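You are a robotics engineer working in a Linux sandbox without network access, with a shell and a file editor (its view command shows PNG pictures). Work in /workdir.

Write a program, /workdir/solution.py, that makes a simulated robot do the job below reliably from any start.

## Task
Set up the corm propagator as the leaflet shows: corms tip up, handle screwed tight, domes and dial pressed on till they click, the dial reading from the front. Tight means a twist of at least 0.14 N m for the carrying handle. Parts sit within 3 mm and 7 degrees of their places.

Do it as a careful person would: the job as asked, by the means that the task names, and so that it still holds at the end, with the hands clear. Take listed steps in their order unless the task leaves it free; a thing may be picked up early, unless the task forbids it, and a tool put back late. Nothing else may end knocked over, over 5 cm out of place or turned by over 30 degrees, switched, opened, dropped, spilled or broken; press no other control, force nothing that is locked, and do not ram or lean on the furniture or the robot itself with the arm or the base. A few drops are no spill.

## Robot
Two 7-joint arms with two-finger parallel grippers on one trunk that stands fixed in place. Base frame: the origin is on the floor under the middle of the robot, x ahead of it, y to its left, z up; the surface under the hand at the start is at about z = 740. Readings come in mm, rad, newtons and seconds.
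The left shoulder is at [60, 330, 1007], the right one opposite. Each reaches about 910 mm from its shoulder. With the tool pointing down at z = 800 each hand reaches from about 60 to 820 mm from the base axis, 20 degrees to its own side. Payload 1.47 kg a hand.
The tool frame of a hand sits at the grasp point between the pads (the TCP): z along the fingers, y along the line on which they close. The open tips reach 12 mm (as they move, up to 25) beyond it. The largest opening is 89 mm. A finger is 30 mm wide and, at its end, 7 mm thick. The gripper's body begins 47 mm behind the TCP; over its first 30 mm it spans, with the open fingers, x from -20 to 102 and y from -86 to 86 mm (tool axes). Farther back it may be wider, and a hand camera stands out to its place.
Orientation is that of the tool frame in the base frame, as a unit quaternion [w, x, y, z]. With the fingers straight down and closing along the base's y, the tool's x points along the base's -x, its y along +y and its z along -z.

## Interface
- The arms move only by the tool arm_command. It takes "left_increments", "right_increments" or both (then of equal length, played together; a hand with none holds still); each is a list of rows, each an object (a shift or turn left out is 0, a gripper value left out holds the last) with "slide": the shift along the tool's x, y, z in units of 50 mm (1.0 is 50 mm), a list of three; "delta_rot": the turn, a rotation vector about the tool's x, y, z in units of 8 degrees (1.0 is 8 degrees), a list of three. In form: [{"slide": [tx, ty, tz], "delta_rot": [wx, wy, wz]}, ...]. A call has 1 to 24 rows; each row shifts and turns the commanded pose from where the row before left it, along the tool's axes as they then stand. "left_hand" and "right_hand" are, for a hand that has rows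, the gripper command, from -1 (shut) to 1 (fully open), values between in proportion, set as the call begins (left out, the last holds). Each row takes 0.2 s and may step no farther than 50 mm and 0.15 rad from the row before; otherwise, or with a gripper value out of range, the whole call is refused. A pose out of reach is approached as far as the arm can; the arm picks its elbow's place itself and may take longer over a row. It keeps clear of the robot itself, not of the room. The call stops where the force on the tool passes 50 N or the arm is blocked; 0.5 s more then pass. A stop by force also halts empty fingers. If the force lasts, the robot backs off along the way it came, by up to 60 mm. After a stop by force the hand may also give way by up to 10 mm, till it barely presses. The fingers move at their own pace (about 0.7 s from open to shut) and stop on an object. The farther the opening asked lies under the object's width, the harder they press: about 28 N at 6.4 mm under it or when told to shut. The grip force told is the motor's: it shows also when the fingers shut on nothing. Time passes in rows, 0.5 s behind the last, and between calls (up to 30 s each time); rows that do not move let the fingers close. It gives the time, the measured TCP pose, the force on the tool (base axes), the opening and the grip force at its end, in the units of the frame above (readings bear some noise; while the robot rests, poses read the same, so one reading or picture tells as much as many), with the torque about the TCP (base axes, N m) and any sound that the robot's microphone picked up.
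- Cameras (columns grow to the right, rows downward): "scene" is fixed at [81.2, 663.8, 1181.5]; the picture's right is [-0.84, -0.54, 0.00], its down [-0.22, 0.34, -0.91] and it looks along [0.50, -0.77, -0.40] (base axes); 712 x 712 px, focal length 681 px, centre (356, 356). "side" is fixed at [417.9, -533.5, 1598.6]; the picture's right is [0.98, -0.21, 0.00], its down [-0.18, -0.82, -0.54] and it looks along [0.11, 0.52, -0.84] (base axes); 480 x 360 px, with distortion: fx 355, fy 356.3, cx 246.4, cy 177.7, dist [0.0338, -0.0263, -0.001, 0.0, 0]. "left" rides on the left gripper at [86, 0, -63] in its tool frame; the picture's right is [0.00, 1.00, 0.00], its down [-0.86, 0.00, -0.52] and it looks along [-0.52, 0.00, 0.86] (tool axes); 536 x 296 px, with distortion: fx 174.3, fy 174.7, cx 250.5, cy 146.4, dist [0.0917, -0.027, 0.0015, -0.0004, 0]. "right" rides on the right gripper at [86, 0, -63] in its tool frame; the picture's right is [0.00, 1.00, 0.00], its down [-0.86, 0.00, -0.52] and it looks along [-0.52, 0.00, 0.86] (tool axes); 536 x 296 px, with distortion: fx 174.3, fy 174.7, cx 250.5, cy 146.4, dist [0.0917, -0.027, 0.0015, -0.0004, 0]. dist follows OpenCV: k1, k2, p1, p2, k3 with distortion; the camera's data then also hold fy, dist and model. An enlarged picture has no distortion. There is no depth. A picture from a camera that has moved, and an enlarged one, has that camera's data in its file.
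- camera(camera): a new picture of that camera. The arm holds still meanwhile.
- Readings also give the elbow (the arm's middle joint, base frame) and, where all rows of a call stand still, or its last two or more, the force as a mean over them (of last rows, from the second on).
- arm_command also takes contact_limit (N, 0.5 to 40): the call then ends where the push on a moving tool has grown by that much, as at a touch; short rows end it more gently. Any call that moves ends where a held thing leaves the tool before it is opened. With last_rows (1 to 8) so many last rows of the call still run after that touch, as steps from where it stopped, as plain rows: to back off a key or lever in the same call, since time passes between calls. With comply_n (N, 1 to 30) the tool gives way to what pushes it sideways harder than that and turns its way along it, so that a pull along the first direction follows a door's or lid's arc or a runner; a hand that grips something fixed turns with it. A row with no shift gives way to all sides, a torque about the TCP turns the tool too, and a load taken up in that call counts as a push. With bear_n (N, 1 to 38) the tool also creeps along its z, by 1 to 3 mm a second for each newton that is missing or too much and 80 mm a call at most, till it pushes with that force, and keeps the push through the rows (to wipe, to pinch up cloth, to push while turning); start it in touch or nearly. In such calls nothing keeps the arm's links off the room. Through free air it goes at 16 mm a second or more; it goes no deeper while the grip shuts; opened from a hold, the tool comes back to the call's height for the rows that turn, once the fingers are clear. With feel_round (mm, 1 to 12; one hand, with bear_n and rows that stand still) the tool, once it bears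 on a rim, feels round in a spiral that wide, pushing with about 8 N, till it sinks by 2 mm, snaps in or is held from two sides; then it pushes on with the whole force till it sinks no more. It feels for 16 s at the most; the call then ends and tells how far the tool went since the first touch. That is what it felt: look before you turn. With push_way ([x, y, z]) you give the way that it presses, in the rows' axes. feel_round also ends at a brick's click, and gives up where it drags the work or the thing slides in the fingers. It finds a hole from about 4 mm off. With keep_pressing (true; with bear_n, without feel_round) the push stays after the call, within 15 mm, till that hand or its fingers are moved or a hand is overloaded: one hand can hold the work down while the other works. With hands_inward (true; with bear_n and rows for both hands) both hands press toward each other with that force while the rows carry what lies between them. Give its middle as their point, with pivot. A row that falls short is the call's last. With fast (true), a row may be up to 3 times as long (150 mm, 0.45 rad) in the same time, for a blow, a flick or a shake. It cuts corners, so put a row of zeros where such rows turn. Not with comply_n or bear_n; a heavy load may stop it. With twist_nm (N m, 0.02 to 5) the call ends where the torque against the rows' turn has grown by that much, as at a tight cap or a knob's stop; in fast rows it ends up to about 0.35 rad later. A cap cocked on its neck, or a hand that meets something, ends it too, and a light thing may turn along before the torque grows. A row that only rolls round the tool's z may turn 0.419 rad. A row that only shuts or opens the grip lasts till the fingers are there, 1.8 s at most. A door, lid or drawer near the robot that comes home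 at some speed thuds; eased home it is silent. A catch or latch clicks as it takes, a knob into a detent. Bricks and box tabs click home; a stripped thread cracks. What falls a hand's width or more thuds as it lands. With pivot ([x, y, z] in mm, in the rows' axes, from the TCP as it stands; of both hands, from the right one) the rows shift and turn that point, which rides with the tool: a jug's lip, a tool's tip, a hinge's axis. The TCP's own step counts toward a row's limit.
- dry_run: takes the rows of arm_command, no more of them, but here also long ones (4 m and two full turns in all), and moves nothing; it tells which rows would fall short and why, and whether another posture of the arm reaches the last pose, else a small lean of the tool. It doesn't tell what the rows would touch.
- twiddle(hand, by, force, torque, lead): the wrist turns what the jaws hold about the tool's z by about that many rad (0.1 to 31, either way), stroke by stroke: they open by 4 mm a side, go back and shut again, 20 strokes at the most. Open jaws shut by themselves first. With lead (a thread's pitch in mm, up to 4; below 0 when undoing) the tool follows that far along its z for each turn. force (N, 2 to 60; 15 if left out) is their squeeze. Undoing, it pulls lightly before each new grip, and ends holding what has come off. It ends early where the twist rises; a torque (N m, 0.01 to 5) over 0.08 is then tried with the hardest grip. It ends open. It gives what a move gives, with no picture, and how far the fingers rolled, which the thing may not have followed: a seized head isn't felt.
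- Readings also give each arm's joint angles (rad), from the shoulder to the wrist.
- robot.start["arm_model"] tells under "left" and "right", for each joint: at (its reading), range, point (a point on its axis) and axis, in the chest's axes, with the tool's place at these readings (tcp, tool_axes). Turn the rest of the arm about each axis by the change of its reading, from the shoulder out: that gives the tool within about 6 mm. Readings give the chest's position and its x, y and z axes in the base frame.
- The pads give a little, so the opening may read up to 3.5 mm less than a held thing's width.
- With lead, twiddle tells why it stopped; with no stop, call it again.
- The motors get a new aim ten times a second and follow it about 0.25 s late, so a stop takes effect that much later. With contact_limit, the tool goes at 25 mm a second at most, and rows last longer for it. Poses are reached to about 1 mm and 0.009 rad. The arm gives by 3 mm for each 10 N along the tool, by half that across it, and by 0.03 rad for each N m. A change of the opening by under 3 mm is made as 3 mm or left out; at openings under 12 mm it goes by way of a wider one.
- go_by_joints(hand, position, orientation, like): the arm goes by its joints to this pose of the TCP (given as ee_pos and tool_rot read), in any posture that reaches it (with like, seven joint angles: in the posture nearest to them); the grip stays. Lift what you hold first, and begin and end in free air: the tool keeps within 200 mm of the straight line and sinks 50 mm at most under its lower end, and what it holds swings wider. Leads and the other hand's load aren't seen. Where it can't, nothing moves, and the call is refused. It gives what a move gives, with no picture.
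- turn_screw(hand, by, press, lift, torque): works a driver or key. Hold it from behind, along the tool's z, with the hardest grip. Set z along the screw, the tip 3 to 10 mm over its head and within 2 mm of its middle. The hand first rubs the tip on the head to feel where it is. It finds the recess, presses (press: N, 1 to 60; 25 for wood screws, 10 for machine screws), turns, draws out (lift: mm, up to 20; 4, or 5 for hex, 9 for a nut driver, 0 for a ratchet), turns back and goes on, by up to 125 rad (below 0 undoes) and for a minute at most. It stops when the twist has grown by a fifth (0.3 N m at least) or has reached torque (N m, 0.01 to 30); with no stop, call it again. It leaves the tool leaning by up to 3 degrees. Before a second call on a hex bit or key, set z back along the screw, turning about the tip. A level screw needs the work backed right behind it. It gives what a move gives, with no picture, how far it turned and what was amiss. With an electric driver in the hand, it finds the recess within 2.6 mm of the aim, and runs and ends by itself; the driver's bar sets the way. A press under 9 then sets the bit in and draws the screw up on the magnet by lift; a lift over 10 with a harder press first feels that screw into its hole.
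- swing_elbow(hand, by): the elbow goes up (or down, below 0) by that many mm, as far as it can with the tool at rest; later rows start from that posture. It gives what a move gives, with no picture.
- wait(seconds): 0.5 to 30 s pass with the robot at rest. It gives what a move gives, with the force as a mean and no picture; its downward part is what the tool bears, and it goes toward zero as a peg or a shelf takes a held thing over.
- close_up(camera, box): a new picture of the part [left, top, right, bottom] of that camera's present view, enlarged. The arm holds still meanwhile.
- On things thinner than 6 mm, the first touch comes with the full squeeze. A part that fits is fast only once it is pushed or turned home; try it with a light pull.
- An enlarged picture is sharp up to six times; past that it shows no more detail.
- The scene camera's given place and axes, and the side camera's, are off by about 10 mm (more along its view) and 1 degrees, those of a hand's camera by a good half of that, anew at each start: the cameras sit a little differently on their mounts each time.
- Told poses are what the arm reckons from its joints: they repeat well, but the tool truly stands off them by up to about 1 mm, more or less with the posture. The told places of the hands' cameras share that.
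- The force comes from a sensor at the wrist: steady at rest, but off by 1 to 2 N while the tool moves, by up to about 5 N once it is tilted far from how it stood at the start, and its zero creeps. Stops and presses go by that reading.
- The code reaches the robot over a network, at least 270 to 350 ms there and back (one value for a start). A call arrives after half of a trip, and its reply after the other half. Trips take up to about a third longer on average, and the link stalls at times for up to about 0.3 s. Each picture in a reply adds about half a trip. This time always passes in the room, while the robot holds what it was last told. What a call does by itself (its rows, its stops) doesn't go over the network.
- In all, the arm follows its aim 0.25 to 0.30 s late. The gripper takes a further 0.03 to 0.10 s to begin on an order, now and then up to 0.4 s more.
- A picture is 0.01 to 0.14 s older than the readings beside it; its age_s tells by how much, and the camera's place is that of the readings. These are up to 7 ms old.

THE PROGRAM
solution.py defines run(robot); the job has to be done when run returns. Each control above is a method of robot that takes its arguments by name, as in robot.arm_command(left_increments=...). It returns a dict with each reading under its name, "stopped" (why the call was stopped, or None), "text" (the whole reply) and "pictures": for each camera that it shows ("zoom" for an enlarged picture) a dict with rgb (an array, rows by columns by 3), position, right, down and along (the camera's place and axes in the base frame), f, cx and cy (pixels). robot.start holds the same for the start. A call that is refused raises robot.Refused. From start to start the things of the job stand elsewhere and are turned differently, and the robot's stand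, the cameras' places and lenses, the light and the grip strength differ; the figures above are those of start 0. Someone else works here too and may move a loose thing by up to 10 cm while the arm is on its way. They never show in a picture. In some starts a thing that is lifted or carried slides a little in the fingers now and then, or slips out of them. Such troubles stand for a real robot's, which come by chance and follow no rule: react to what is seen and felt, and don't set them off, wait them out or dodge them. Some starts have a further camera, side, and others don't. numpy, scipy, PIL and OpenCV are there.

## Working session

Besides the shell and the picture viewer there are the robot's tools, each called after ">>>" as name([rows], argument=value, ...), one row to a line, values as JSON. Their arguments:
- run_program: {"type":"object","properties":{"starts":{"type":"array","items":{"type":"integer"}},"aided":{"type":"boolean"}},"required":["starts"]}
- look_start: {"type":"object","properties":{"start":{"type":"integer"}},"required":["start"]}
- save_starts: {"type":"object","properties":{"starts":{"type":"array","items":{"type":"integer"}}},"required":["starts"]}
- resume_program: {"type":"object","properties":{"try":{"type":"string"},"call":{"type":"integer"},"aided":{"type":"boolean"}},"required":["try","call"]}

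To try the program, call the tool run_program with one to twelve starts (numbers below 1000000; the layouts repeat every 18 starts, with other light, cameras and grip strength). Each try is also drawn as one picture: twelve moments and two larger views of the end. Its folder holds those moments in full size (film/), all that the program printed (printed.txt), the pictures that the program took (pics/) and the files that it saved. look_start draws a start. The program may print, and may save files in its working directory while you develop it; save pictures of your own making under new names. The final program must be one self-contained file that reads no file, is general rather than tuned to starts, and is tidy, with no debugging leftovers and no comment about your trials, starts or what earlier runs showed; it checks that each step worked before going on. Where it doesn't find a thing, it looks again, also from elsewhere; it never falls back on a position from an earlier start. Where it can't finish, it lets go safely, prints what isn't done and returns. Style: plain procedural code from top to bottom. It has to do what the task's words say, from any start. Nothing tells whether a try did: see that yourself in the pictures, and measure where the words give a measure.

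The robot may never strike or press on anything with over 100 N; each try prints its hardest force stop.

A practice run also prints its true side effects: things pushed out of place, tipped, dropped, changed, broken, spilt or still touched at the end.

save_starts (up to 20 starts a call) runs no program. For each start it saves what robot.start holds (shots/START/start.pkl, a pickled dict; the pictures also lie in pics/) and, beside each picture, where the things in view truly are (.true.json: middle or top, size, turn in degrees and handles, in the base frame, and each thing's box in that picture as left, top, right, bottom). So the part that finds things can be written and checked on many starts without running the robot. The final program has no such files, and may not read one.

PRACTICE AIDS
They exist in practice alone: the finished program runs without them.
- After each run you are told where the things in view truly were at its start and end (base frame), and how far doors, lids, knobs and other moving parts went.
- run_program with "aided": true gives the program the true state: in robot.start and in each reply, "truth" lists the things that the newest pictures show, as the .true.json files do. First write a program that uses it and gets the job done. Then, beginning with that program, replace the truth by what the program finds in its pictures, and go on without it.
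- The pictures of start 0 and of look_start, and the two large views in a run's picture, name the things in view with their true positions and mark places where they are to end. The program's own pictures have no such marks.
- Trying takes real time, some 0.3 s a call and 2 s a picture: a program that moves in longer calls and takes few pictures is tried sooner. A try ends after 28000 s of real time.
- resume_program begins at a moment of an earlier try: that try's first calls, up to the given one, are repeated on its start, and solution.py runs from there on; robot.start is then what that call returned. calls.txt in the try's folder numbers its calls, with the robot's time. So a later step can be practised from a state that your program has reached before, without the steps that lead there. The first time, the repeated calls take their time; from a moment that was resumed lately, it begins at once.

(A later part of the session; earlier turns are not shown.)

```bash
cd /workdir; ls; wc -l p*.py dbg.py dev.py; cat mk.sh; cat p1_shapes.py
```

```text
__pycache__
c0L.npy
c0R.npy
cp.py
dbg.py
dev.py
ed.py
fitbase.py
fitfing.py
geo.py
lib0.py
lib1.py
log.txt
mk.sh
mont.py
p1_shapes.py
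p2_fit.py
p2b_find.py
p3_move.py
p4_plan.py
p5_look.py
p6_base.py
p7_parts.py
p8_run.py
pics
pr.sh
runs
sheet.py
shots
solution.py
start0
t1.py
t2.py
tv.py
v
vis0.py
x1.py
x10.py
x11.py
x12.py
x2.py
x3.py
x4.py
x5.py
x6.py
x7.py
x8.py
x9.py
xlib.py
  242 p1_shapes.py
  132 p2_fit.py
   98 p2b_find.py
  139 p3_move.py
  130 p4_plan.py
  135 p5_look.py
   93 p6_base.py
  211 p7_parts.py
   40 p8_run.py
   53 dbg.py
   69 dev.py
 1342 total
cat p1_shapes.py p2_fit.py p2b_find.py dbg.py p3_move.py p4_plan.py p5_look.py p6_base.py p7_parts.py p8_run.py > solution.py; echo "RESUME = '$1'" >> solution.py; python3 -m py_compile solution.py
import numpy as np
import cv2
from scipy import ndimage
from scipy.spatial.transform import Rotation as Rot

UP = np.array([0.0, 0.0, 1.0])
SIDE = {"left": 1, "right": -1}
OPEN = 88.8
TABLE = 740.0

# ---------------------------------------------------------------- shapes
# All sizes are in mm. A thing's origin is the middle of its foot; that of the base lies under
# its stud, with x to the right and y to the back. Round parts are given as (height, radius).
PROFILES = {
    "cup": [(0, 19.5), (36, 23.5)],
    "corm": [(0, 6), (2, 8), (19, 8), (25, 5.8), (27, 3), (34, 0.6)],
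    "dome": [(0, 26.8), (5.4, 26.8), (5.5, 23.5), (36.3, 22), (39.8, 19), (40, 7), (50.5, 7), (52, 5.8)],
    "dial": [(0, 17), (16, 17), (17.3, 15.5)],
    "handle": [(0, 7.5), (13.5, 7.5), (18, 4.75), (93, 4.75), (96, 15), (110.5, 15), (114.7, 11)],
}
CORNERS = [(-1, -1), (1, -1), (-1, 1), (1, 1)]
PLATE = 16.0
RINGS = [np.array([45.0 * i, 42.0 * j, PLATE]) for i, j in CORNERS]
SLOTS = [np.array([100.0 * i, 42.0 * j, PLATE]) for i, j in CORNERS]
DIAL_RING = np.array([0.0, -90.0, PLATE])
TRAY = (144.0, 123.0)


def turn(degrees):
    c, s = np.cos(np.radians(degrees)), np.sin(np.radians(degrees))
    return np.array([[c, -s, 0], [s, c, 0], [0, 0, 1.0]])


def unit(v):
    return v / (np.linalg.norm(v, axis=-1, keepdims=True) + 1e-12)


def wrap(degrees):
    return (degrees + 180) % 360 - 180


def yaw_of(R):
    return np.degrees(np.arctan2(R[1, 0], R[0, 0]))


def lean_of(R):
    return np.degrees(np.arccos(np.clip(R[2, 2], -1, 1)))


def to_world(frame, P):
    return np.asarray(P, float) @ frame["R"].T + frame["p"]


def to_local(frame, P):
    return (np.asarray(P, float) - frame["p"]) @ frame["R"]


def placed(frame, thing):
    """A thing that is given in a frame, as it stands in the world."""
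    return dict(thing, p=to_world(frame, thing["p"]), R=frame["R"] @ thing["R"])


def relative(frame, thing):
    return dict(thing, p=to_local(frame, thing["p"]), R=frame["R"].T @ thing["R"])


def tip_z(gap):
    """How far the fingertips reach beyond the TCP at this opening."""
    return np.sqrt(55.0 ** 2 - (35.5 - (OPEN - gap) / 2) ** 2) - 30.0


def box_distance(P, middle, half):
    d = np.abs(P - middle) - half
    return np.linalg.norm(np.maximum(d, 0), axis=-1) + np.minimum(d.max(-1), 0)


def round_distance(P, profile):
    z, r = np.array(profile, float).T
    side = np.hypot(P[..., 0], P[..., 1]) - np.interp(P[..., 2], z, r)
    d = np.stack([side, np.maximum(z[0] - P[..., 2], P[..., 2] - z[-1])], -1)
    return np.linalg.norm(np.maximum(d, 0), axis=-1) + np.minimum(d.max(-1), 0)


def hand_boxes(gap):
    """The gripper as boxes (middle, half sizes) in the tool frame."""
    tip, y = tip_z(gap), gap / 2
    knuckle = 51 + 0.42 * gap
    boxes = [((0, 0, -62), (24, 50, 15)), ((0, 0, -150), (37, 50, 73)),
             ((-44, 0, -99), (12, 18, 20)), ((90, 0, -80), (16, 13, 18)), ((56, 0, -108), (22, 6, 18))]
    for s in (-1, 1):
        boxes += [((0, s * (y + 3.5), tip - 20), (16, 3.5, 20)),
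                  ((0, s * (y + 10), tip - 27), (10, 3.5, 17)),
                  ((0, s * (y + 10), tip - 50), (15, 11, 10)),
                  ((0, s * (y + knuckle) / 2, tip - 66), (8, (knuckle - y) / 2, 16))]
    return [(np.array(m, float), np.array(h, float)) for m, h in boxes]


def distance(thing, P):
    """Rough signed distance of world points from a thing."""
    Q, kind = to_local(thing, P), thing["kind"]
    if kind == "hand":
        parts = [box_distance(Q, m, h) for m, h in hand_boxes(thing["gap"])]
    elif kind == "tray":
        parts = [box_distance(Q, (0, 0, 7), TRAY + (7,))]
    elif kind == "label":
        parts = [box_distance(Q, (0, 0, 13), (6, 1.5, 13)), box_distance(Q, (0, 0, 38), (16, 1.5, 12))]
    elif kind == "block":
        parts = [box_distance(Q, (0, 0, 8), (12.25, 7.65, 8))]
    elif kind == "collar":
        parts = [np.maximum(round_distance(Q, [(0, 15), (8, 15)]), 9 - np.hypot(Q[..., 0], Q[..., 1]))]
    elif kind == "base":
        parts = [box_distance(Q, (0, -15, 8), (120, 97.5, 8)), round_distance(Q, [(16, 4), (26.5, 4), (28, 2.7)])]
        parts += [box_distance(Q, s + (0, 0, 8), (10.2, 5.6, 8)) for s in SLOTS]
        for c, inner, outer, top in [(c, 22.5, 25.5, 11) for c in RINGS] + [(DIAL_RING, 18.2, 20.5, 6)]:
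            wall = round_distance(Q - c, [(0, outer), (top, outer)])
            parts.append(np.maximum(wall, inner - np.hypot(Q[..., 0] - c[0], Q[..., 1] - c[1])))
    else:
        parts = [round_distance(Q, PROFILES[kind])]
    return np.min(parts, axis=0)


# An outline is an array of edge samples: point, direction of the edge, way to its brighter side.
def circle(middle, radius, bright=0, count=48):
    a = np.arange(count) * 2 * np.pi / count
    out = np.c_[np.cos(a), np.sin(a), 0 * a]
    return np.c_[np.add(middle, radius * out), np.cross(UP, out), out * bright]


def line(a, b, bright=(0, 0, 0), step=2.0):
    a, b = np.array(a, float), np.array(b, float)
    count = max(2, int(np.linalg.norm(b - a) / step))
    s = (np.arange(count)[:, None] + 0.5) / count
    return np.c_[a + s * (b - a), np.tile(unit(b - a), (count, 1)), np.tile(bright, (count, 1))]


def rectangle(middle, hx, hy, bright=0, cut=1.0, step=2.0):
    sides = []
    for s in (-1, 1):
        sides.append(line((cut - hx, s * hy, 0), (hx - cut, s * hy, 0), (0, s * bright, 0), step))
        sides.append(line((s * hx, cut - hy, 0), (s * hx, hy - cut, 0), (s * bright, 0, 0), step))
    sides = np.vstack(sides)
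    sides[:, :3] += middle
    return sides


def flanks(eye, low, high, step=2.0):
    """The two silhouette lines of a cone between two (height, radius) pairs."""
    (z0, r0), (z1, r1) = low, high
    ratio = (r0 + (r1 - r0) * (eye[2] - z0) / (z1 - z0)) / max(np.hypot(eye[0], eye[1]), 1e-6)
    if abs(ratio) > 0.9:
        return np.zeros((0, 9))
    lines = []
    for s in (-1, 1):
        a = np.arctan2(eye[1], eye[0]) + s * np.arccos(ratio)
        out = np.array([np.cos(a), np.sin(a), 0])
        lines.append(line(r0 * out + z0 * UP, r1 * out + z1 * UP, step=step))
    return np.vstack(lines)


def outline(thing, eye):
    """The edges of a thing in its own frame, for an eye at that place."""
    kind = thing["kind"]
    if kind == "hand":
        tip, y, edges = tip_z(thing["gap"]), thing["gap"] / 2, []
        for s in (-1, 1):
            edges += [line((15.3, s * (y + 7.2), tip - 13), (15.3, s * (y + 7.2), tip - 3), (0, s, 0), 1),
                      line((15.3, s * (y + 2.5), tip - 1.5), (15.3, s * (y + 6), tip - 1.5), UP, 0.4),
                      line((-12, s * y, tip - 0.7), (12, s * y, tip - 0.7), UP),
                      line((-15, s * y, tip - 25), (-15, s * y, tip - 6), (-1, 0, 0))]
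    elif kind == "tray":
        edges = [rectangle(15 * UP, *TRAY, cut=15, step=8)]
    elif kind == "block":
        edges = [rectangle(16 * UP, 12.25, 7.65, step=0.7)]
    elif kind == "collar":
        edges = [circle(8 * UP, 15)]
    elif kind == "base":
        edges = [circle(DIAL_RING + 6 * UP, 20.5, -1), circle(DIAL_RING + 5.3 * UP, 17.4, 1)]
        if thing.get("rough"):
            edges += [rectangle((0, -15, 15), 120, 97.5, cut=8, step=3)]
        for ring, slot in zip(RINGS, SLOTS):
            edges += [circle(ring + 11 * UP, 25.5, -1), circle(ring + 9.8 * UP, 21.25, 1),
                      rectangle(slot + 16.1 * UP, 10.25, 5.6, -1), rectangle(slot + 14.7 * UP, 6.5, 1.87, 1)]
    elif kind == "label":
        edges = []
        for y in (-1.5, 1.5):
            edges += [line((-15, y, 50), (15, y, 50))]
            for s in (-1, 1):
                edges += [line((s * 16, y, 27), (s * 16, y, 49)), line((s * 7, y, 26), (s * 15, y, 26)),
                          line((s * 6, y, 1), (s * 6, y, 25)), line((s * 0.5, y, 0), (s * 5.5, y, 0))]
        edges += [line((s * 16, -1, z), (s * 16, 1, z), step=0.5) for s in (-1, 1) for z in (26, 50)]
        edges += [line((s * 6, -1, 0), (s * 6, 1, 0), step=0.5) for s in (-1, 1)]
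    else:
        shape = PROFILES[kind]
        edges = [flanks(eye, a, b) for a, b in zip(shape, shape[1:]) if b[0] - a[0] > 3]
        rims = {"cup": [(0.8, 19.6, 0), (36, 23.45, 0), (34, 19.9, -1), (31, 8.9, 1)],
                "corm": [(2, 8, 0), (27, 3, 0)],
                "dome": [(5.4, 26.8, 0), (36.3, 22, 0), (40.3, 7, -1), (50.5, 7, -1)],
                "dial": [(0, 17, 0), (16, 16.9, 0), (17.3, 14.8, -1)],
                "handle": [(0, 7.5, 0), (96, 14.9, 0), (110.5, 14.9, 0), (114.7, 11, 0)]}[kind]
        edges += [circle(z * UP, r, bright, int(16 + 2 * r)) for z, r, bright in rims]
    return np.vstack(edges)


def disc(z, radius, count=8):
    return circle(z * UP, radius, count=count)[:, :3]


BRIM = rectangle(10 * UP, TRAY[0] - 14, TRAY[1] - 14, step=25)[:, :3]
PLAQUE = [(x, 0, z) for x in (-13, 0, 13) for z in (29, 47)]
SPROUT = [("green", True, disc(31, 0.7)), ("green", False, disc(31, 9))]
HOLDER = [("wood", True, [(x, y, 10) for x in (-9, 9) for y in (-4, 4)]), ("wood", False, [(-20, 0, 10), (20, 0, 10)])]
# Where a thing shows (or doesn't show) a colour.
MARKS = {
    "brown tray": [("brown", True, BRIM)],
    "purple tray": [("purple", True, BRIM)],
    "base": [("pale", True, disc(16, 78, 16))],
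    "cup": [("green", True, disc(35, 22, 12)), ("pale", True, disc(34, 15))],
    "dark corm": SPROUT + [("dark", True, disc(16, 4.5))],
    "pale corm": SPROUT + [("dark", False, disc(16, 4.5)), ("wood", True, disc(16, 4.5))],
    "dome": [("pale", True, disc(52, 3.5)), ("green", False, disc(36, 21)), ("wood", False, disc(38, 15))],
    "dial": [("pale", True, disc(17.3, 11.5)), ("pale", False, disc(17.3, 20))],
    "handle": [("wood", True, np.r_[disc(114, 7), disc(103, 9)])],
    "black label": HOLDER + [("dark", True, PLAQUE)],
    "white label": HOLDER + [("pale", True, PLAQUE)],
}
# Upright cylinders (x, y, top, radius) that a thing fits in.
COLUMNS = {
    "cup": [(0, 0, 36, 23.5)],
    "corm": [(0, 0, 25, 8), (0, 0, 34, 3)],
    "dome": [(0, 0, 6, 27), (0, 0, 40, 23.5), (0, 0, 52, 7)],
    "dial": [(0, 0, 17.3, 17)],
    "handle": [(0, 0, 115, 15)],
    "label": [(x, 0, 50, 3) for x in range(-14, 15, 7)] + [(-5, 0, 16, 9), (5, 0, 16, 9)],
    "tray": [(x, y, 15, 3) for x, y, _ in rectangle(0, TRAY[0] - 3, TRAY[1] - 3, step=12)[:, :3]],
    "base": [(0, 0, 28, 4), (0, -90, 22, 20.5)] + [(x, y, 27, 25.5) for x, y, _ in RINGS]
            + [(x + shift, y, 32, 7.5) for x, y, _ in SLOTS for shift in (-5, 5)],
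}
# What corms and labels stand in on their trays.
STANDS = {kind: [{"kind": stand, "p": np.zeros(3), "R": np.eye(3)}] for kind, stand in (("corm", "collar"), ("label", "block"))}
# How a thing is held: height of the fingertips over its foot, its width there, opening on the way to it.
GRIPS = {"handle": (92.5, 29.6, 48), "dial": (8.5, 33.6, 46), "cup": (22, 46.1, 62), "corm": (12.5, 15.7, 28),
         "dome": (42, 14.1, 28), "label": (34, 2.9, 16), "slot": (3, 11.2, 26)}
```

```bash
cd /workdir; cat p2_fit.py p2b_find.py
```

```text
# ---------------------------------------------------------------- pictures
def make_view(picture):
    left, _, right = np.linalg.svd(np.c_[picture["right"], picture["down"], picture["along"]])
    return {"p": np.array(picture["position"], float), "R": left @ right, "rgb": picture["rgb"],
            "f": picture["f"], "fy": picture.get("fy", picture["f"]), "cx": picture["cx"],
            "cy": picture["cy"], "dist": picture.get("dist", np.zeros(5)), "hands": [], "white": np.ones(3)}


def project(view, P):
    c = to_local(view, P)
    z = np.maximum(c[..., 2], 1.0)
    x, y = c[..., 0] / z, c[..., 1] / z
    if np.any(view["dist"]):
        k1, k2, p1, p2, k3 = view["dist"]
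        r2 = np.minimum(x * x + y * y, 3.2)
        gain = 1 + r2 * (k1 + r2 * (k2 + r2 * k3))
        x, y = (x * gain + 2 * p1 * x * y + p2 * (r2 + 2 * x * x),
                y * gain + p1 * (r2 + 2 * y * y) + 2 * p2 * x * y)
    return np.stack([view["cx"] + view["f"] * x, view["cy"] + view["fy"] * y], -1)


def in_picture(view, uv, border=3):
    height, width = view["rgb"].shape[:2]
    return (uv.min(-1) > border) & (uv[..., 0] < width - 1 - border) & (uv[..., 1] < height - 1 - border)


def hidden(view, P, things, margin, start=0.0):
    """Which points have one of the things between them and the camera."""
    steps = start + np.r_[np.arange(0, 12, 1.5), np.arange(12, 130, 4.0), np.arange(130, 300, 8.0)]
    way = view["p"] - P
    steps = np.minimum(steps, np.linalg.norm(way, axis=1)[:, None] - 45)
    ray = P[:, None] + unit(way)[:, None] * steps[..., None]
    result = np.zeros(len(P), bool)
    for thing in things:
        reach = {"base": 170, "hand": 130, "handle": 120}.get(thing["kind"], 60)
        near = np.linalg.norm(ray - thing["p"], axis=-1) < reach
        blocked = np.zeros(near.shape, bool)
        blocked[near] = distance(thing, ray[near]) < margin
        result |= blocked.any(1)
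    return result


def visible_edges(view, thing, others, clip=True):
    if thing.get("parts"):
        whole = [dict(thing, parts=[])] + [placed(thing, part) for part in thing["parts"]]
        return np.vstack([visible_edges(view, one, [other for other in whole if other is not one] + list(others))
                          for one in whole])
    E = outline(thing, to_local(thing, view["p"]))
    E = np.c_[to_world(thing, E[:, :3]), E[:, 3:6] @ thing["R"].T, E[:, 6:] @ thing["R"].T]
    E = E[in_picture(view, project(view, E[:, :3]))] if clip else E
    if thing["kind"] == "hand" or not len(E):
        return E
    keep = ~hidden(view, E[:, :3], view["hands"] + list(others), 0.8)
    if thing["kind"] == "dome":
        keep &= ~((to_local(thing, E[:, :3])[:, 2] > 40) & hidden(view, E[:, :3], [thing], -0.3, 1.5))
    elif thing["kind"] == "cup":
        inner = np.hypot(*to_local(thing, E[:, :3])[:, :2].T) < 20.4
        high = to_local(thing, E[:, :3])[:, 2] > 25
        ray = unit(to_local(thing, view["p"]) - to_local(thing, E[:, :3]))
        rise = (36 - to_local(thing, E[:, :3])[:, 2]) / np.maximum(ray[:, 2], 0.05)
        mouth = np.hypot(*(to_local(thing, E[:, :3]) + ray * rise[:, None])[:, :2].T)
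        keep &= np.where(inner & high, mouth < 21.4, ~hidden(view, E[:, :3], [thing], -0.3, 1.5))
    elif thing["kind"] not in ("base", "tray"):
        keep &= ~hidden(view, E[:, :3], [thing], -0.2, 1.0)
    return E[keep]


def find_edges(view, E, reach):
    """The nearest clear edge in the picture across each sample: place, normal, weight, px per mm."""
    P = E[:, :3]
    uv = project(view, P)
    along = unit(project(view, P + 0.2 * E[:, 3:6]) - uv)
    normal = np.c_[along[:, 1], -along[:, 0]]
    normal[((project(view, P + 0.2 * E[:, 6:]) - uv) * normal).sum(1) < 0] *= -1
    scale = view["f"] / to_local(view, P)[:, 2]
    span = np.maximum(reach * scale, 2.0)
    blur = max(0.7, np.median(span) / 10)
    image = cv2.GaussianBlur(view["rgb"].astype(np.float32), (0, 0), blur)
    ticks = np.linspace(-1, 1, 31)
    profile = 0
    for k in (-1.5, 0, 1.5):
        q = uv[:, None] + (ticks * span[:, None])[..., None] * normal[:, None] + k * along[:, None]
        q = q.astype(np.float32)
        profile = profile + cv2.remap(image, q[..., 0], q[..., 1], cv2.INTER_CUBIC,
                                      borderMode=cv2.BORDER_REPLICATE) / 3
    slope = (profile[:, 2:] - profile[:, :-2]) / (span[:, None, None] * 2 / 15) * 2.5 * np.hypot(blur, 1)
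    step = np.where(E[:, 6:].any(1)[:, None], slope.mean(2), np.sqrt((slope ** 2).mean(2)))
    peak = (step[:, 1:-1] >= step[:, 2:]) & (step[:, 1:-1] >= step[:, :-2])
    score = peak * np.sqrt(np.maximum(step[:, 1:-1], 0)) * np.exp(-ticks[2:-2] ** 2)
    i, rows = score.argmax(1) + 1, np.arange(len(P))
    a, b, c = step[rows, i - 1], step[rows, i], step[rows, i + 1]
    shift = (ticks[i + 1] + np.clip(0.5 * (a - c) / (a - 2 * b + c - 1e-9), -1, 1) / 15) * span
    found = uv + shift[:, None] * normal
    weight = np.clip((b - 3) / 10, 0, 1) * (score.max(1) > 0) * in_picture(view, found)
    return found, normal, weight, scale


def fit(thing, views, spread, reaches=(3, 2, 1.2, 0.8), others=(), axes=np.eye(3), pivot=None):
    """Moves a copy of the thing till its edges match the pictures. spread is the leeway along and
    about the axes, in mm and degrees. The copy's 'match' is the share of its edges that were found."""
    pivot = thing["p"] if pivot is None else pivot
    spread = np.r_[spread[:3], np.radians(spread[3:])]
    free = np.flatnonzero(spread)

    def posed(x):
        R = Rot.from_rotvec(axes @ (x * spread)[3:]).as_matrix()
        return dict(thing, p=pivot + R @ (thing["p"] - pivot) + axes @ (x * spread)[:3], R=R @ thing["R"])

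    def misfit(x):
        moved = posed(x)
        return np.concatenate([((project(view, to_world(moved, P)) - found) * normal).sum(1) / scale
                               for view, P, found, normal, _, scale in seen])

    x, error, weight, scale = np.zeros(6), np.zeros(0), np.zeros(0), np.ones(0)
    for reach in reaches:
        seen, moved = [], posed(x)
        for view in views:
            E = visible_edges(view, moved, others)
            if len(E):
                seen.append((view, to_local(moved, E[:, :3])) + find_edges(view, E, reach))
        if not seen:
            return dict(thing, match=0.0, count=0)
        weight, scale = (np.concatenate([s[k] for s in seen]) for k in (4, 5))
        for _ in range(4):
            error = misfit(x)
            J = np.array([(misfit(x + 1e-3 * np.eye(6)[k]) - error) / 1e-3 for k in free]).T.reshape(len(error), -1)
            w = weight / (1 + (error / (0.25 * reach)) ** 2) / 0.5 ** 2
            x[free] -= np.linalg.solve(J.T @ (J * w[:, None]) + np.eye(len(free)), J.T @ (w * error) + x[free])
    good = weight * (np.abs(misfit(x)) < np.maximum(0.5, 0.8 / scale))
    return dict(posed(x), match=float(good.mean()), count=len(good))


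# ---------------------------------------------------------------- finding things
def ramp(value, low, high):
    return np.clip((value - low) / (high - low), 0, 1)


def evidence(view, slack):
    """Pictures that tell how clear an edge of each of eight directions is within 'slack' pixels,
    and how well each pixel fits a few colours."""
    rgb = cv2.GaussianBlur(view["rgb"].astype(np.float32), (0, 0), 0.8)
    image = cv2.GaussianBlur(np.log(rgb + 12), (0, 0), max(0.7, slack / 3))
    dv, du = np.gradient(image, axis=(0, 1))
    across = [np.sqrt(((du * np.cos(a) + dv * np.sin(a)) ** 2).mean(2)) for a in np.arange(8) * np.pi / 8]
    disc = cv2.getStructuringElement(cv2.MORPH_ELLIPSE, (2 * round(slack) + 1,) * 2)
    edges = []
    for k in range(8):
        clear = ramp((across[k] - 1.5 * across[k - 4]) * max(1.5, slack / 2), 0.01, 0.06).astype(np.float32)
        edges.append((cv2.dilate(clear, disc) + cv2.GaussianBlur(clear, (0, 0), slack / 2)) / 2)
    red, green, blue = np.moveaxis((rgb + 1) / view["white"], 2, 0)
    light = np.maximum(red, np.maximum(green, blue))
    light /= np.median(light)
    tint = np.stack([np.log(red / green), np.log(green / blue)], -1)
    colours = {"green": ramp(green / np.maximum(red, blue), 0.96, 1.12),
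               "pale": ramp(np.linalg.norm(tint, axis=-1), 0.32, 0.2) * ramp(light, 0.7, 0.95),
               "dark": ramp(light, 0.75, 0.5),
               "wood": ramp(tint[..., 1], 0.1, 0.22) * ramp(tint[..., 0], 0.0, 0.1),
               "brown": ramp(np.linalg.norm(tint - (0.15, 0.1), axis=-1), 0.14, 0.07),
               "purple": ramp(tint[..., 1], -0.15, -0.28)}
    return np.array(edges), colours


def sample(image, uv, layer=None):
    height, width = image.shape[-2:]
    u, v = np.rint(uv[..., 0]).astype(int), np.rint(uv[..., 1]).astype(int)
    inside = (u >= 0) & (v >= 0) & (u < width) & (v < height)
    u, v = u * inside, v * inside
    return (image[v, u] if layer is None else image[layer, v, u]) * inside


def edge_score(view, edges, P, directions):
    """How well each set of edge samples lies on edges of the picture."""
    uv = project(view, P)
    way = project(view, P + directions) - uv
    layer = np.rint(np.arctan2(-way[..., 0], way[..., 1]) * 8 / np.pi).astype(int) % 8
    return sample(edges, uv, layer).mean(1)


def search(view, name, middle, half, step, turns, count):
    """The best few places for a thing on a grid round 'middle', going by its edges and colours."""
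    kind = name.split()[-1]
    edges, colours = evidence(view, max(1.0, 0.6 * step * view["f"] / np.linalg.norm(view["p"] - middle)))
    xs, ys = (np.arange(-h, h + 1, step) for h in half)
    grid = middle + np.stack(np.broadcast_arrays(xs[:, None], ys[None], 0.0), -1).reshape(-1, 3)
    facing = np.zeros(len(grid))
    if kind in PROFILES:
        facing = np.angle(((grid - view["p"]) @ (1, 1j, 0)) / ((middle - view["p"]) @ (1, 1j, 0)))
    spin = Rot.from_rotvec(facing[:, None] * UP).as_matrix().transpose(0, 2, 1)
    scores = []
    for R in turns:
        thing = {"kind": kind, "p": middle, "R": R, "rough": True}
        E = visible_edges(dict(view, hands=[]), thing, [], clip=False)
        E = E[::max(1, len(E) // 70)]
        score = edge_score(view, edges, grid[:, None] + (E[:, :3] - middle) @ spin, E[:, 3:6] @ spin)
        for colour, wanted, P in MARKS[name]:
            share = sample(colours[colour], project(view, grid[:, None] + np.dot(P, R.T) @ spin)).mean(1)
            score *= 0.2 + 0.8 * (share if wanted else 1 - share)
        scores.append(score)
    best, which = np.max(scores, 0), np.argmax(scores, 0)
    found = []
    for _ in range(count):
        i = best.argmax()
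        found.append({"name": name, "kind": kind, "p": grid[i], "R": turns[which[i]], "score": best[i]})
        best = best * (np.linalg.norm(grid - grid[i], axis=1) > 20)
    return found


def needle_yaw(view, dial):
    """Which way the dial is turned; its red needle stands 45 degrees to the right of the face's top."""
    angles = np.arange(0, 360, 2.0)
    spokes = np.array([[turn(a) @ (r, 0, 0) for r in np.arange(3, 10.5, 0.5)] for a in angles])
    uv = project(view, dial["p"] + 17.4 * dial["R"][:, 2] + spokes)
    red, green, blue = (sample(view["rgb"][..., k], uv) / view["white"][k] + 1 for k in range(3))
    redness = np.log(2 * red / (green + blue)).mean(1)
    redness = np.maximum(redness - (np.median(redness) + redness.max()) / 2, 0)
    return np.degrees(np.angle(redness @ np.exp(1j * np.radians(angles)))) - 45, redness.max()


def table_edge(view, tray):
    """The x of the table's front edge: the first clear change of colour before the tray."""
    front = to_world(tray, [(-TRAY[0], -TRAY[1], 0), (-TRAY[0], TRAY[1], 0)])[:, 0].min()
    xs = front - np.arange(10, 80.0)
    strip = np.stack(np.broadcast_arrays(xs[:, None], tray["p"][1] + np.arange(-100, 100, 4), TABLE), -1)
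    uv = project(view, strip)
    colour = np.log(np.median([sample(view["rgb"][..., k], uv) for k in range(3)], 2) + 5.0)
    tint = ndimage.gaussian_filter1d(colour - colour.mean(0), 2, order=1)
    change = np.linalg.norm(tint, axis=0) * in_picture(view, uv).all(1)
    return xs[change.argmax()] if change.max() > 0.012 else front - 20
```

```bash
cd /workdir; cat dbg.py p3_move.py p4_plan.py
```

```text
import pickle, time
DBG = {"n": 0}
import builtins
def print(*a):
    with open("log.txt", "a") as f: builtins.print(*a, file=f)
def trace(r):
    press = [l for l in r["text"].split("\n") if "hardest press" in l or "heard" in l]
    with open("trace.txt", "a") as f:
        builtins.print(r["time_s"], *[(h, r[h + "_ee_pos"], r[h + "_elbow"], r[h + "_joint angles"]) for h in ("left", "right")], press, file=f)
def overlay(view, things, k=1.5, others=None):
    im = cv2.resize(np.ascontiguousarray(view["rgb"][..., ::-1]), None, fx=k, fy=k, interpolation=cv2.INTER_CUBIC)
    for t in things:
        E = visible_edges(view, t, others if others is not None else [])
        for u in (project(view, E[:, :3]) if len(E) else []):
            cv2.circle(im, (int(((u[0] + .5) * k - .5) * 16), int(((u[1] + .5) * k - .5) * 16)), 16, (0, 0, 255), -1, cv2.LINE_AA, 4)
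    return np.ascontiguousarray(im[::-1, ::-1])
def show(tag, view, things, others=None):
    DBG["n"] += 1
    im = overlay(view, things, others=others)
    cv2.putText(im, f"{DBG['n']} {tag} " + " ".join(f"{t.get('match', 0):.2f}" for t in things[:4]), (4, 18), 0, 0.6, (255, 255, 0), 2)
    cv2.imwrite(f"d{DBG['n']:03d}_{tag}.jpg", im, [1, 88])
    v = dict(view, rgb=cv2.imencode(".png", view["rgb"])[1])
    pickle.dump((v, things, others), open(f"d{DBG['n']:03d}_{tag}.pkl", "wb"))
def unshow(path):
    v, things, others = pickle.load(open(path, "rb"))
    v["rgb"] = cv2.imdecode(v["rgb"], 1)
    return v, things, others
def fmt(t):
    return f"{t['kind']} {np.round(t['p'], 2).tolist()} yaw {yaw_of(t['R']):.2f} lean {lean_of(t['R']):.2f} match {t.get('match', 0):.2f}/{t.get('count', 0)}"
def st(h, tag=""):
    a = ARMS[h]; r = STATE["reply"]
    extra = [l for l in r["text"].split("\n") if not any(k in l for k in ("_ee_pos", "_tool_rot", "_ft_force", "_torque", "_finger_gap", "_gripper_force", "_joint a", "_elbow", "chest", "time_s", "mean force", "allow a turn"))]
    print("  ", tag, r["time_s"], a["p"].round(1).tolist(), "e", (a["p"] - a["aim"]).round(1).tolist(), "yaw %.1f" % a["yaw"], "F", a["force"].round(1).tolist(), "T", r[h + "_torque"], "gap", a["gap"], r[h + "_gripper_force"], "j3,7", a["joints"][2], a["joints"][6], (r["stopped"] or "")[:90], [e[:150] for e in extra if not e.startswith(("stops so far", "stopped in row"))])
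def checkpoint(tag, **more):
    pickle.dump((ARMS, {k: v for k, v in STATE.items() if k not in ("robot", "reply")}, more), open(f"cp_{tag}.pkl", "wb")); print("CHECKPOINT", tag, STATE["reply"]["time_s"])
def restore(robot, path):
    import glob
    arms, state, more = pickle.load(open(glob.glob("/workdir/runs/" + path)[0], "rb"))
    for h in ARMS: ARMS[h].update(arms[h])
    STATE.update(state); STATE["robot"] = robot
    note(robot.wait(seconds=0.5))
    return more
def true(thing):
    T = DBG.get("truth")
    if not T: return ""
    if isinstance(T, dict): T = T["things"]
    T = [t for t in T if t["name"].split()[-1] == thing["kind"]]
    if not T: return ""
    mid = thing["p"] + thing["R"][:, 2] * {"cup": 18, "corm": 17, "dome": 26, "label": 25, "dial": 8.6, "handle": 57.4}.get(thing["kind"], 0)
    t = min(T, key=lambda t: np.linalg.norm(np.array(t["centre"]) - mid))
    return "TRUE-EST %s yaw %s tilt %s" % ((np.array(t["centre"]) - mid).round(1).tolist(), t.get("yaw"), t.get("tilt"))


# ---------------------------------------------------------------- arms
STATE = {"trays": {}, "loose": {}, "seated": []}
ARMS = {"left": {}, "right": {}}


def orient(yaw, tilt):
    """Tool pointing down, its camera side turned away from 'yaw', its fingers leant toward it by 'tilt'."""
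    return Rot.from_euler("ZY", [yaw, -tilt], degrees=True).as_matrix() @ np.diag([-1.0, 1.0, -1.0])


def shoulder(hand):
    return np.array([60.0, 330.0 * SIDE[hand], 1007.0])


def heading(hand, p):
    return np.degrees(np.arctan2(p[1] - shoulder(hand)[1], p[0] - shoulder(hand)[0]))


def wrist_yaw(hand, p, yaw):
    """The same yaw, give or take whole turns, as the wrist would reach it at p."""
    middle = heading(hand, p) + 180 * SIDE[hand]
    return middle + wrap(yaw - middle)


def stretch(hand, p, R):
    """How far upper arm and forearm have to span for this pose; they can span 648 mm."""
    way = shoulder(hand) - p + 269 * R[:, 2]
    along = way @ R[:, 2]
    return np.hypot(along, np.linalg.norm(way - along * R[:, 2]) - 76)


def within_reach(hand, p, R, span=635):
    p = np.array(p, float)
    for _ in range(200):
        if stretch(hand, p, R) > span:
            p[:2] += 2 * unit((shoulder(hand) - p)[:2])
    return p


def note(reply):
    for hand, arm in ARMS.items():
        w, x, y, z = reply[hand + "_tool_rot"]
        arm.update(p=np.array(reply[hand + "_ee_pos"], float), R=Rot.from_quat([x, y, z, w]).as_matrix(),
                   gap=reply[hand + "_finger_gap"], force=np.array(reply[hand + "_ft_force"], float),
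                   joints=reply[hand + "_joint angles"])
    STATE["reply"] = reply
    trace(reply)  #dbg
    return reply


def take_aim_from_reading(hand):
    arm = ARMS[hand]
    yaw = np.degrees(np.arctan2(-arm["R"][0, 1], arm["R"][1, 1]))
    rough = heading(hand, arm["p"]) + SIDE[hand] * (np.degrees(arm["joints"][6]) + 180)
    rough = arm.get("yaw", rough) if abs(wrap(yaw - arm.get("yaw", yaw))) < 5 else rough
    z = turn(-yaw) @ arm["R"][:, 2]
    arm.update(aim=arm["p"].copy(), aim_R=arm["R"].copy(), yaw=rough + wrap(yaw - rough),
               tilt=np.degrees(np.arctan2(z[0], -z[2])))


def follow(hand, poses, gap=None, still=2, **options):
    """Leads the hand through (position, yaw, tilt) poses, a row each."""
    arm = ARMS[hand]
    rows, at, R = [], arm["aim"], arm["aim_R"]
    for p, yaw, tilt in poses:
        rows.append({"slide": ((p - at) @ R / 50).tolist(),
                     "delta_rot": (Rot.from_matrix(R.T @ orient(yaw, tilt)).as_rotvec(degrees=True) / 8).tolist()})
        at, R = p, orient(yaw, tilt)
    rows += [{}] * still
    if gap is not None:
        options[hand + "_hand"] = float(np.clip(2 * gap / OPEN - 1, -1, 1))
    for first in range(0, len(rows), 24):
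        reply = note(STATE["robot"].arm_command(**{hand + "_increments": rows[first:first + 24]}, **options))
        if reply["stopped"] or "out of reach" in reply["text"]:
            take_aim_from_reading(hand)
            return reply
    arm.update(aim=at, aim_R=R, yaw=yaw, tilt=tilt)
    if "bear_n" in options:
        take_aim_from_reading(hand)
    return reply


def move(hand, p=None, yaw=None, tilt=None, gap=None, step=45.0, **options):
    """Goes straight to a pose; what is left out stays as it is."""
    arm = ARMS[hand]
    start = np.r_[arm["aim"], arm["yaw"], arm["tilt"]]
    end = np.r_[start[:3] if p is None else p, start[3] if yaw is None else yaw, start[4] if tilt is None else tilt]
    count = int(max(1, np.ceil(np.linalg.norm((end - start)[:3]) / step), np.ceil(np.linalg.norm((end - start)[3:]) / 7.5)))
    return follow(hand, [(q[:3], q[3], q[4]) for q in np.linspace(start, end, count + 1)[1:]], gap, **options)


def settle(hand, p, within=0.4):
    """Goes to p and trims the aim till the measured pose is there."""
    arm, p = ARMS[hand], np.array(p, float)
    move(hand, p)
    for attempt in range(4):
        miss = p - arm["p"]
        if np.linalg.norm(miss * (1, 1, 0.5)) < within + 0.1 * attempt:
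            break
        arm["aim"] = p - miss * (1.0 if attempt == 0 else 0.7)
        move(hand, p)


def tool(hand):
    return {"kind": "hand", "p": ARMS[hand]["p"], "R": ARMS[hand]["R"], "gap": ARMS[hand]["gap"]}


def hand_view(hand, view):
    """A view from a hand's camera, set where the calibration says the camera really sits."""
    arm = ARMS[hand]
    return dict(view, p=to_world(arm, arm["mount"]["p"]), R=arm["R"] @ arm["mount"]["R"],
                hands=[tool(hand)], white=arm["white"])


def ball(p, size):
    return p + size / 2 * unit(np.indices((3, 3, 3)).reshape(3, -1).T - 1.0)


def look(hand, P):
    """An enlarged picture that takes in these points."""
    lens = hand_view(hand, ARMS[hand]["lens"])
    frame = np.array(lens["rgb"].shape[1::-1])
    uv = np.clip(project(lens, P), 0, frame)
    half = frame * np.clip((np.ptp(uv, axis=0) / frame).max(), 1 / 6, 0.98) / 2
    middle = np.clip((uv.min(0) + uv.max(0)) / 2, half, frame - half)
    reply = STATE["robot"].close_up(camera=hand, box=np.r_[middle - half, middle + half].tolist())
    DBG["truth"] = reply.get("truth")  #dbg
    return hand_view(hand, make_view(reply["pictures"]["zoom"]))


def begin(robot):
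    STATE["robot"] = robot
    note(robot.start)
    for hand, arm in ARMS.items():
        take_aim_from_reading(hand)
        lens = make_view(robot.start["pictures"][hand])
        arm.update(lens=lens, white=np.ones(3), mount={"p": to_local(arm, lens["p"]), "R": arm["R"].T @ lens["R"]})


# ---------------------------------------------------------------- keeping clear
def seated():
    return [placed(STATE["base"], part) for part in STATE["seated"]]


def loose():
    return sum(STATE["loose"].values(), [])


def carried(hand):
    return placed(ARMS[hand], ARMS[hand]["held"])


def columns(but=None):
    """All that stands on the table as upright cylinders (x, y, top, radius), except at one spot."""
    trays = list(STATE["trays"].values())
    found = [(max(tray["p"][0] for tray in trays) + TRAY[0] + 25 + 9000, 0, 1100, 9000)]
    for thing in [STATE["base"]] + trays + seated() + loose():
        found += [tuple(to_world(thing, c[:3])) + (c[3],) for c in COLUMNS[thing["kind"]]]
    found = np.array(found)
    return found if but is None else found[np.linalg.norm(found[:, :2] - but[:2], axis=1) > 17]


def hand_points(gap, held=None):
    """Points all over the gripper and what it holds, in the tool frame."""
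    points = []
    for middle, half in hand_boxes(gap):
        ticks = [np.linspace(-h, h, int(h / 5) + 2) for h in half[:2]] + [[half[2], max(-half[2], half[2] - 20)]]
        points.append(middle + np.stack(np.meshgrid(*ticks), -1).reshape(-1, 3))
    if held:
        points.append(to_world(held, disc(0, max(c[3] + np.hypot(c[0], c[1]) for c in COLUMNS[held["kind"]]), 16)))
    return np.vstack(points)


def clearance(points, p, R, things):
    things = things[np.linalg.norm(things[:, :2] - p[:2], axis=1) - things[:, 3] < 190]
    P = (points @ R.T + p)[:, None]
    beside = np.hypot(P[..., 0] - things[:, 0], P[..., 1] - things[:, 1]) - things[:, 3]
    return np.min(np.maximum(beside, P[..., 2] - things[:, 2]), initial=99)


def travel(hand, p, yaw, tilt, gap=None):
    """Goes up, across and down to a pose, no higher than it takes to clear everything."""
    arm, p = ARMS[hand], np.array(p, float)
    yaw, R = wrist_yaw(hand, p, yaw), orient(yaw, tilt)
    points, things = hand_points(max(arm["gap"], gap or 0), arm.get("held")), columns()
    for z in np.arange(max(arm["aim"][2], p[2]), 1100, 8):
        start = within_reach(hand, np.r_[arm["aim"][:2], z], arm["aim_R"])
        end = within_reach(hand, np.r_[p[:2], z], R)
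        shares = np.linspace(0, 1, int(np.linalg.norm(end - start) / 15 + abs(yaw - arm["yaw"]) / 10) + 2)
        if all(clearance(points, start + s * (end - start), orient(arm["yaw"] + s * (yaw - arm["yaw"]),
                         arm["tilt"] + s * (tilt - arm["tilt"])), things) > 12 for s in shares):
            break
    legs = [(start, arm["yaw"], arm["tilt"], None), (end, yaw, tilt, gap), (p, yaw, tilt, None)]
    for i, (q, q_yaw, q_tilt, q_gap) in enumerate(legs):
        if i == 1 or np.linalg.norm(q - arm["aim"]) > 0.5:
            reply = move(hand, q, q_yaw, q_tilt, q_gap, step=30 if arm.get("held") else 45)
            st(hand, "travel")  #dbg
            if reply["stopped"]:
                return False
    return True


def rise(hand, by, **options):
    arm = ARMS[hand]
    return move(hand, within_reach(hand, arm["aim"] + by * UP, arm["aim_R"], 642), **options)


def park(hand):
    """Takes the hand out of the way, and straightens out an arm that has wound itself up."""
    arm, p, yaw = ARMS[hand], np.array([340, 430 * SIDE[hand], 1010.0]), 50 * SIDE[hand]
    if np.linalg.norm(arm["p"] - p) > 20:
        travel(hand, p, yaw, 0) if "base" in STATE and len(STATE["trays"]) == 2 else move(hand, p, yaw, 0)
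    if abs(arm["joints"][2]) > 1.0:
        x, y, z, w = Rot.from_matrix(arm["R"]).as_quat()
        like = [-np.radians(SIDE[hand] * heading(hand, p)), 0.1, 0, 2.2, 0, 1.2, -2.6]
        note(STATE["robot"].go_by_joints(hand=hand, position=p.tolist(), orientation=[w, x, y, z], like=like))
        take_aim_from_reading(hand)
        st(hand, "unwound")  #dbg


def use(hand):
    """Makes room for this hand."""
    park("left" if hand == "right" else "right")
    if abs(ARMS[hand]["joints"][2]) > 1.0:
        park(hand)


def grip_point(thing, yaw, tilt):
    """Where the TCP goes to hold a thing that stands upright."""
    tips, width, _ = GRIPS[thing["kind"]]
    lean = np.sin(np.radians(tilt))
    return thing["p"] + turn(yaw) @ (20 * lean, 0, tips + 15 * abs(lean)) - tip_z(width) * orient(yaw, tilt)[:, 2]


def comfort(hand, thing, yaw, tilt, points, things):
    """How good a pose for taking or leaving a thing is; below -50 it can't be used."""
    p, R = grip_point(thing, yaw, tilt), orient(yaw, tilt)
    span = stretch(hand, p + 45 * UP, R)
    roll = abs(wrap(yaw - heading(hand, p) - 180))
    if span > 642 or roll > 165:
        return -99
    room = clearance(points, p, R, things)
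    return min(room, 14) - 0.25 * max(span - 605, 0) - 0.2 * max(roll - 155, 0) - 0.01 * (180 - roll) - 99 * (room < 1.5)


def plan(parts, goal):
    """The part, hand, tilt and the two yaws that make the easiest move to the goal."""
    kind, best = goal["kind"], (-50, None)
    points, at_goal = hand_points(GRIPS[kind][2]), columns(goal["p"])
    for hand in ARMS:
        for tilt in [0] if kind == "handle" else [0, 5, -5, 10, -10, 15, -15, 20, -20, 25, -25, 30, -30]:
            if 28 - 0.5 * abs(tilt) < best[0]:
                break
            yaws = yaw_of(goal["R"]) + np.arange(0, 360, 180 if kind == "label" else 10)
            if kind == "handle":
                yaws = np.array([heading(hand, goal["p"]) - 22])
            ends = np.array([comfort(hand, goal, yaw, tilt, points, at_goal) for yaw in yaws])
            for part in parts if ends.max() > -50 else []:
                at_part = columns(part["p"])
                own = yaw_of(part["R"]) + np.arange(0, 360, 180 if kind == "label" else 10)
                starts = np.array([comfort(hand, part, yaw, tilt, points, at_part) for yaw in own])
                score = starts[:, None] + ends - 0.5 * abs(tilt) - 99 * (kind == "dial" and 1 - np.eye(36))
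                i, j = np.unravel_index(score.argmax(), score.shape)
                if score[i, j] > best[0]:
                    best = (score[i, j], (part, hand, tilt, own[i], yaws[j]))
    print("plan", kind, round(best[0], 1), best[1] and (best[1][0]["p"].round(), best[1][1:]))  #dbg
    return best[1]
```

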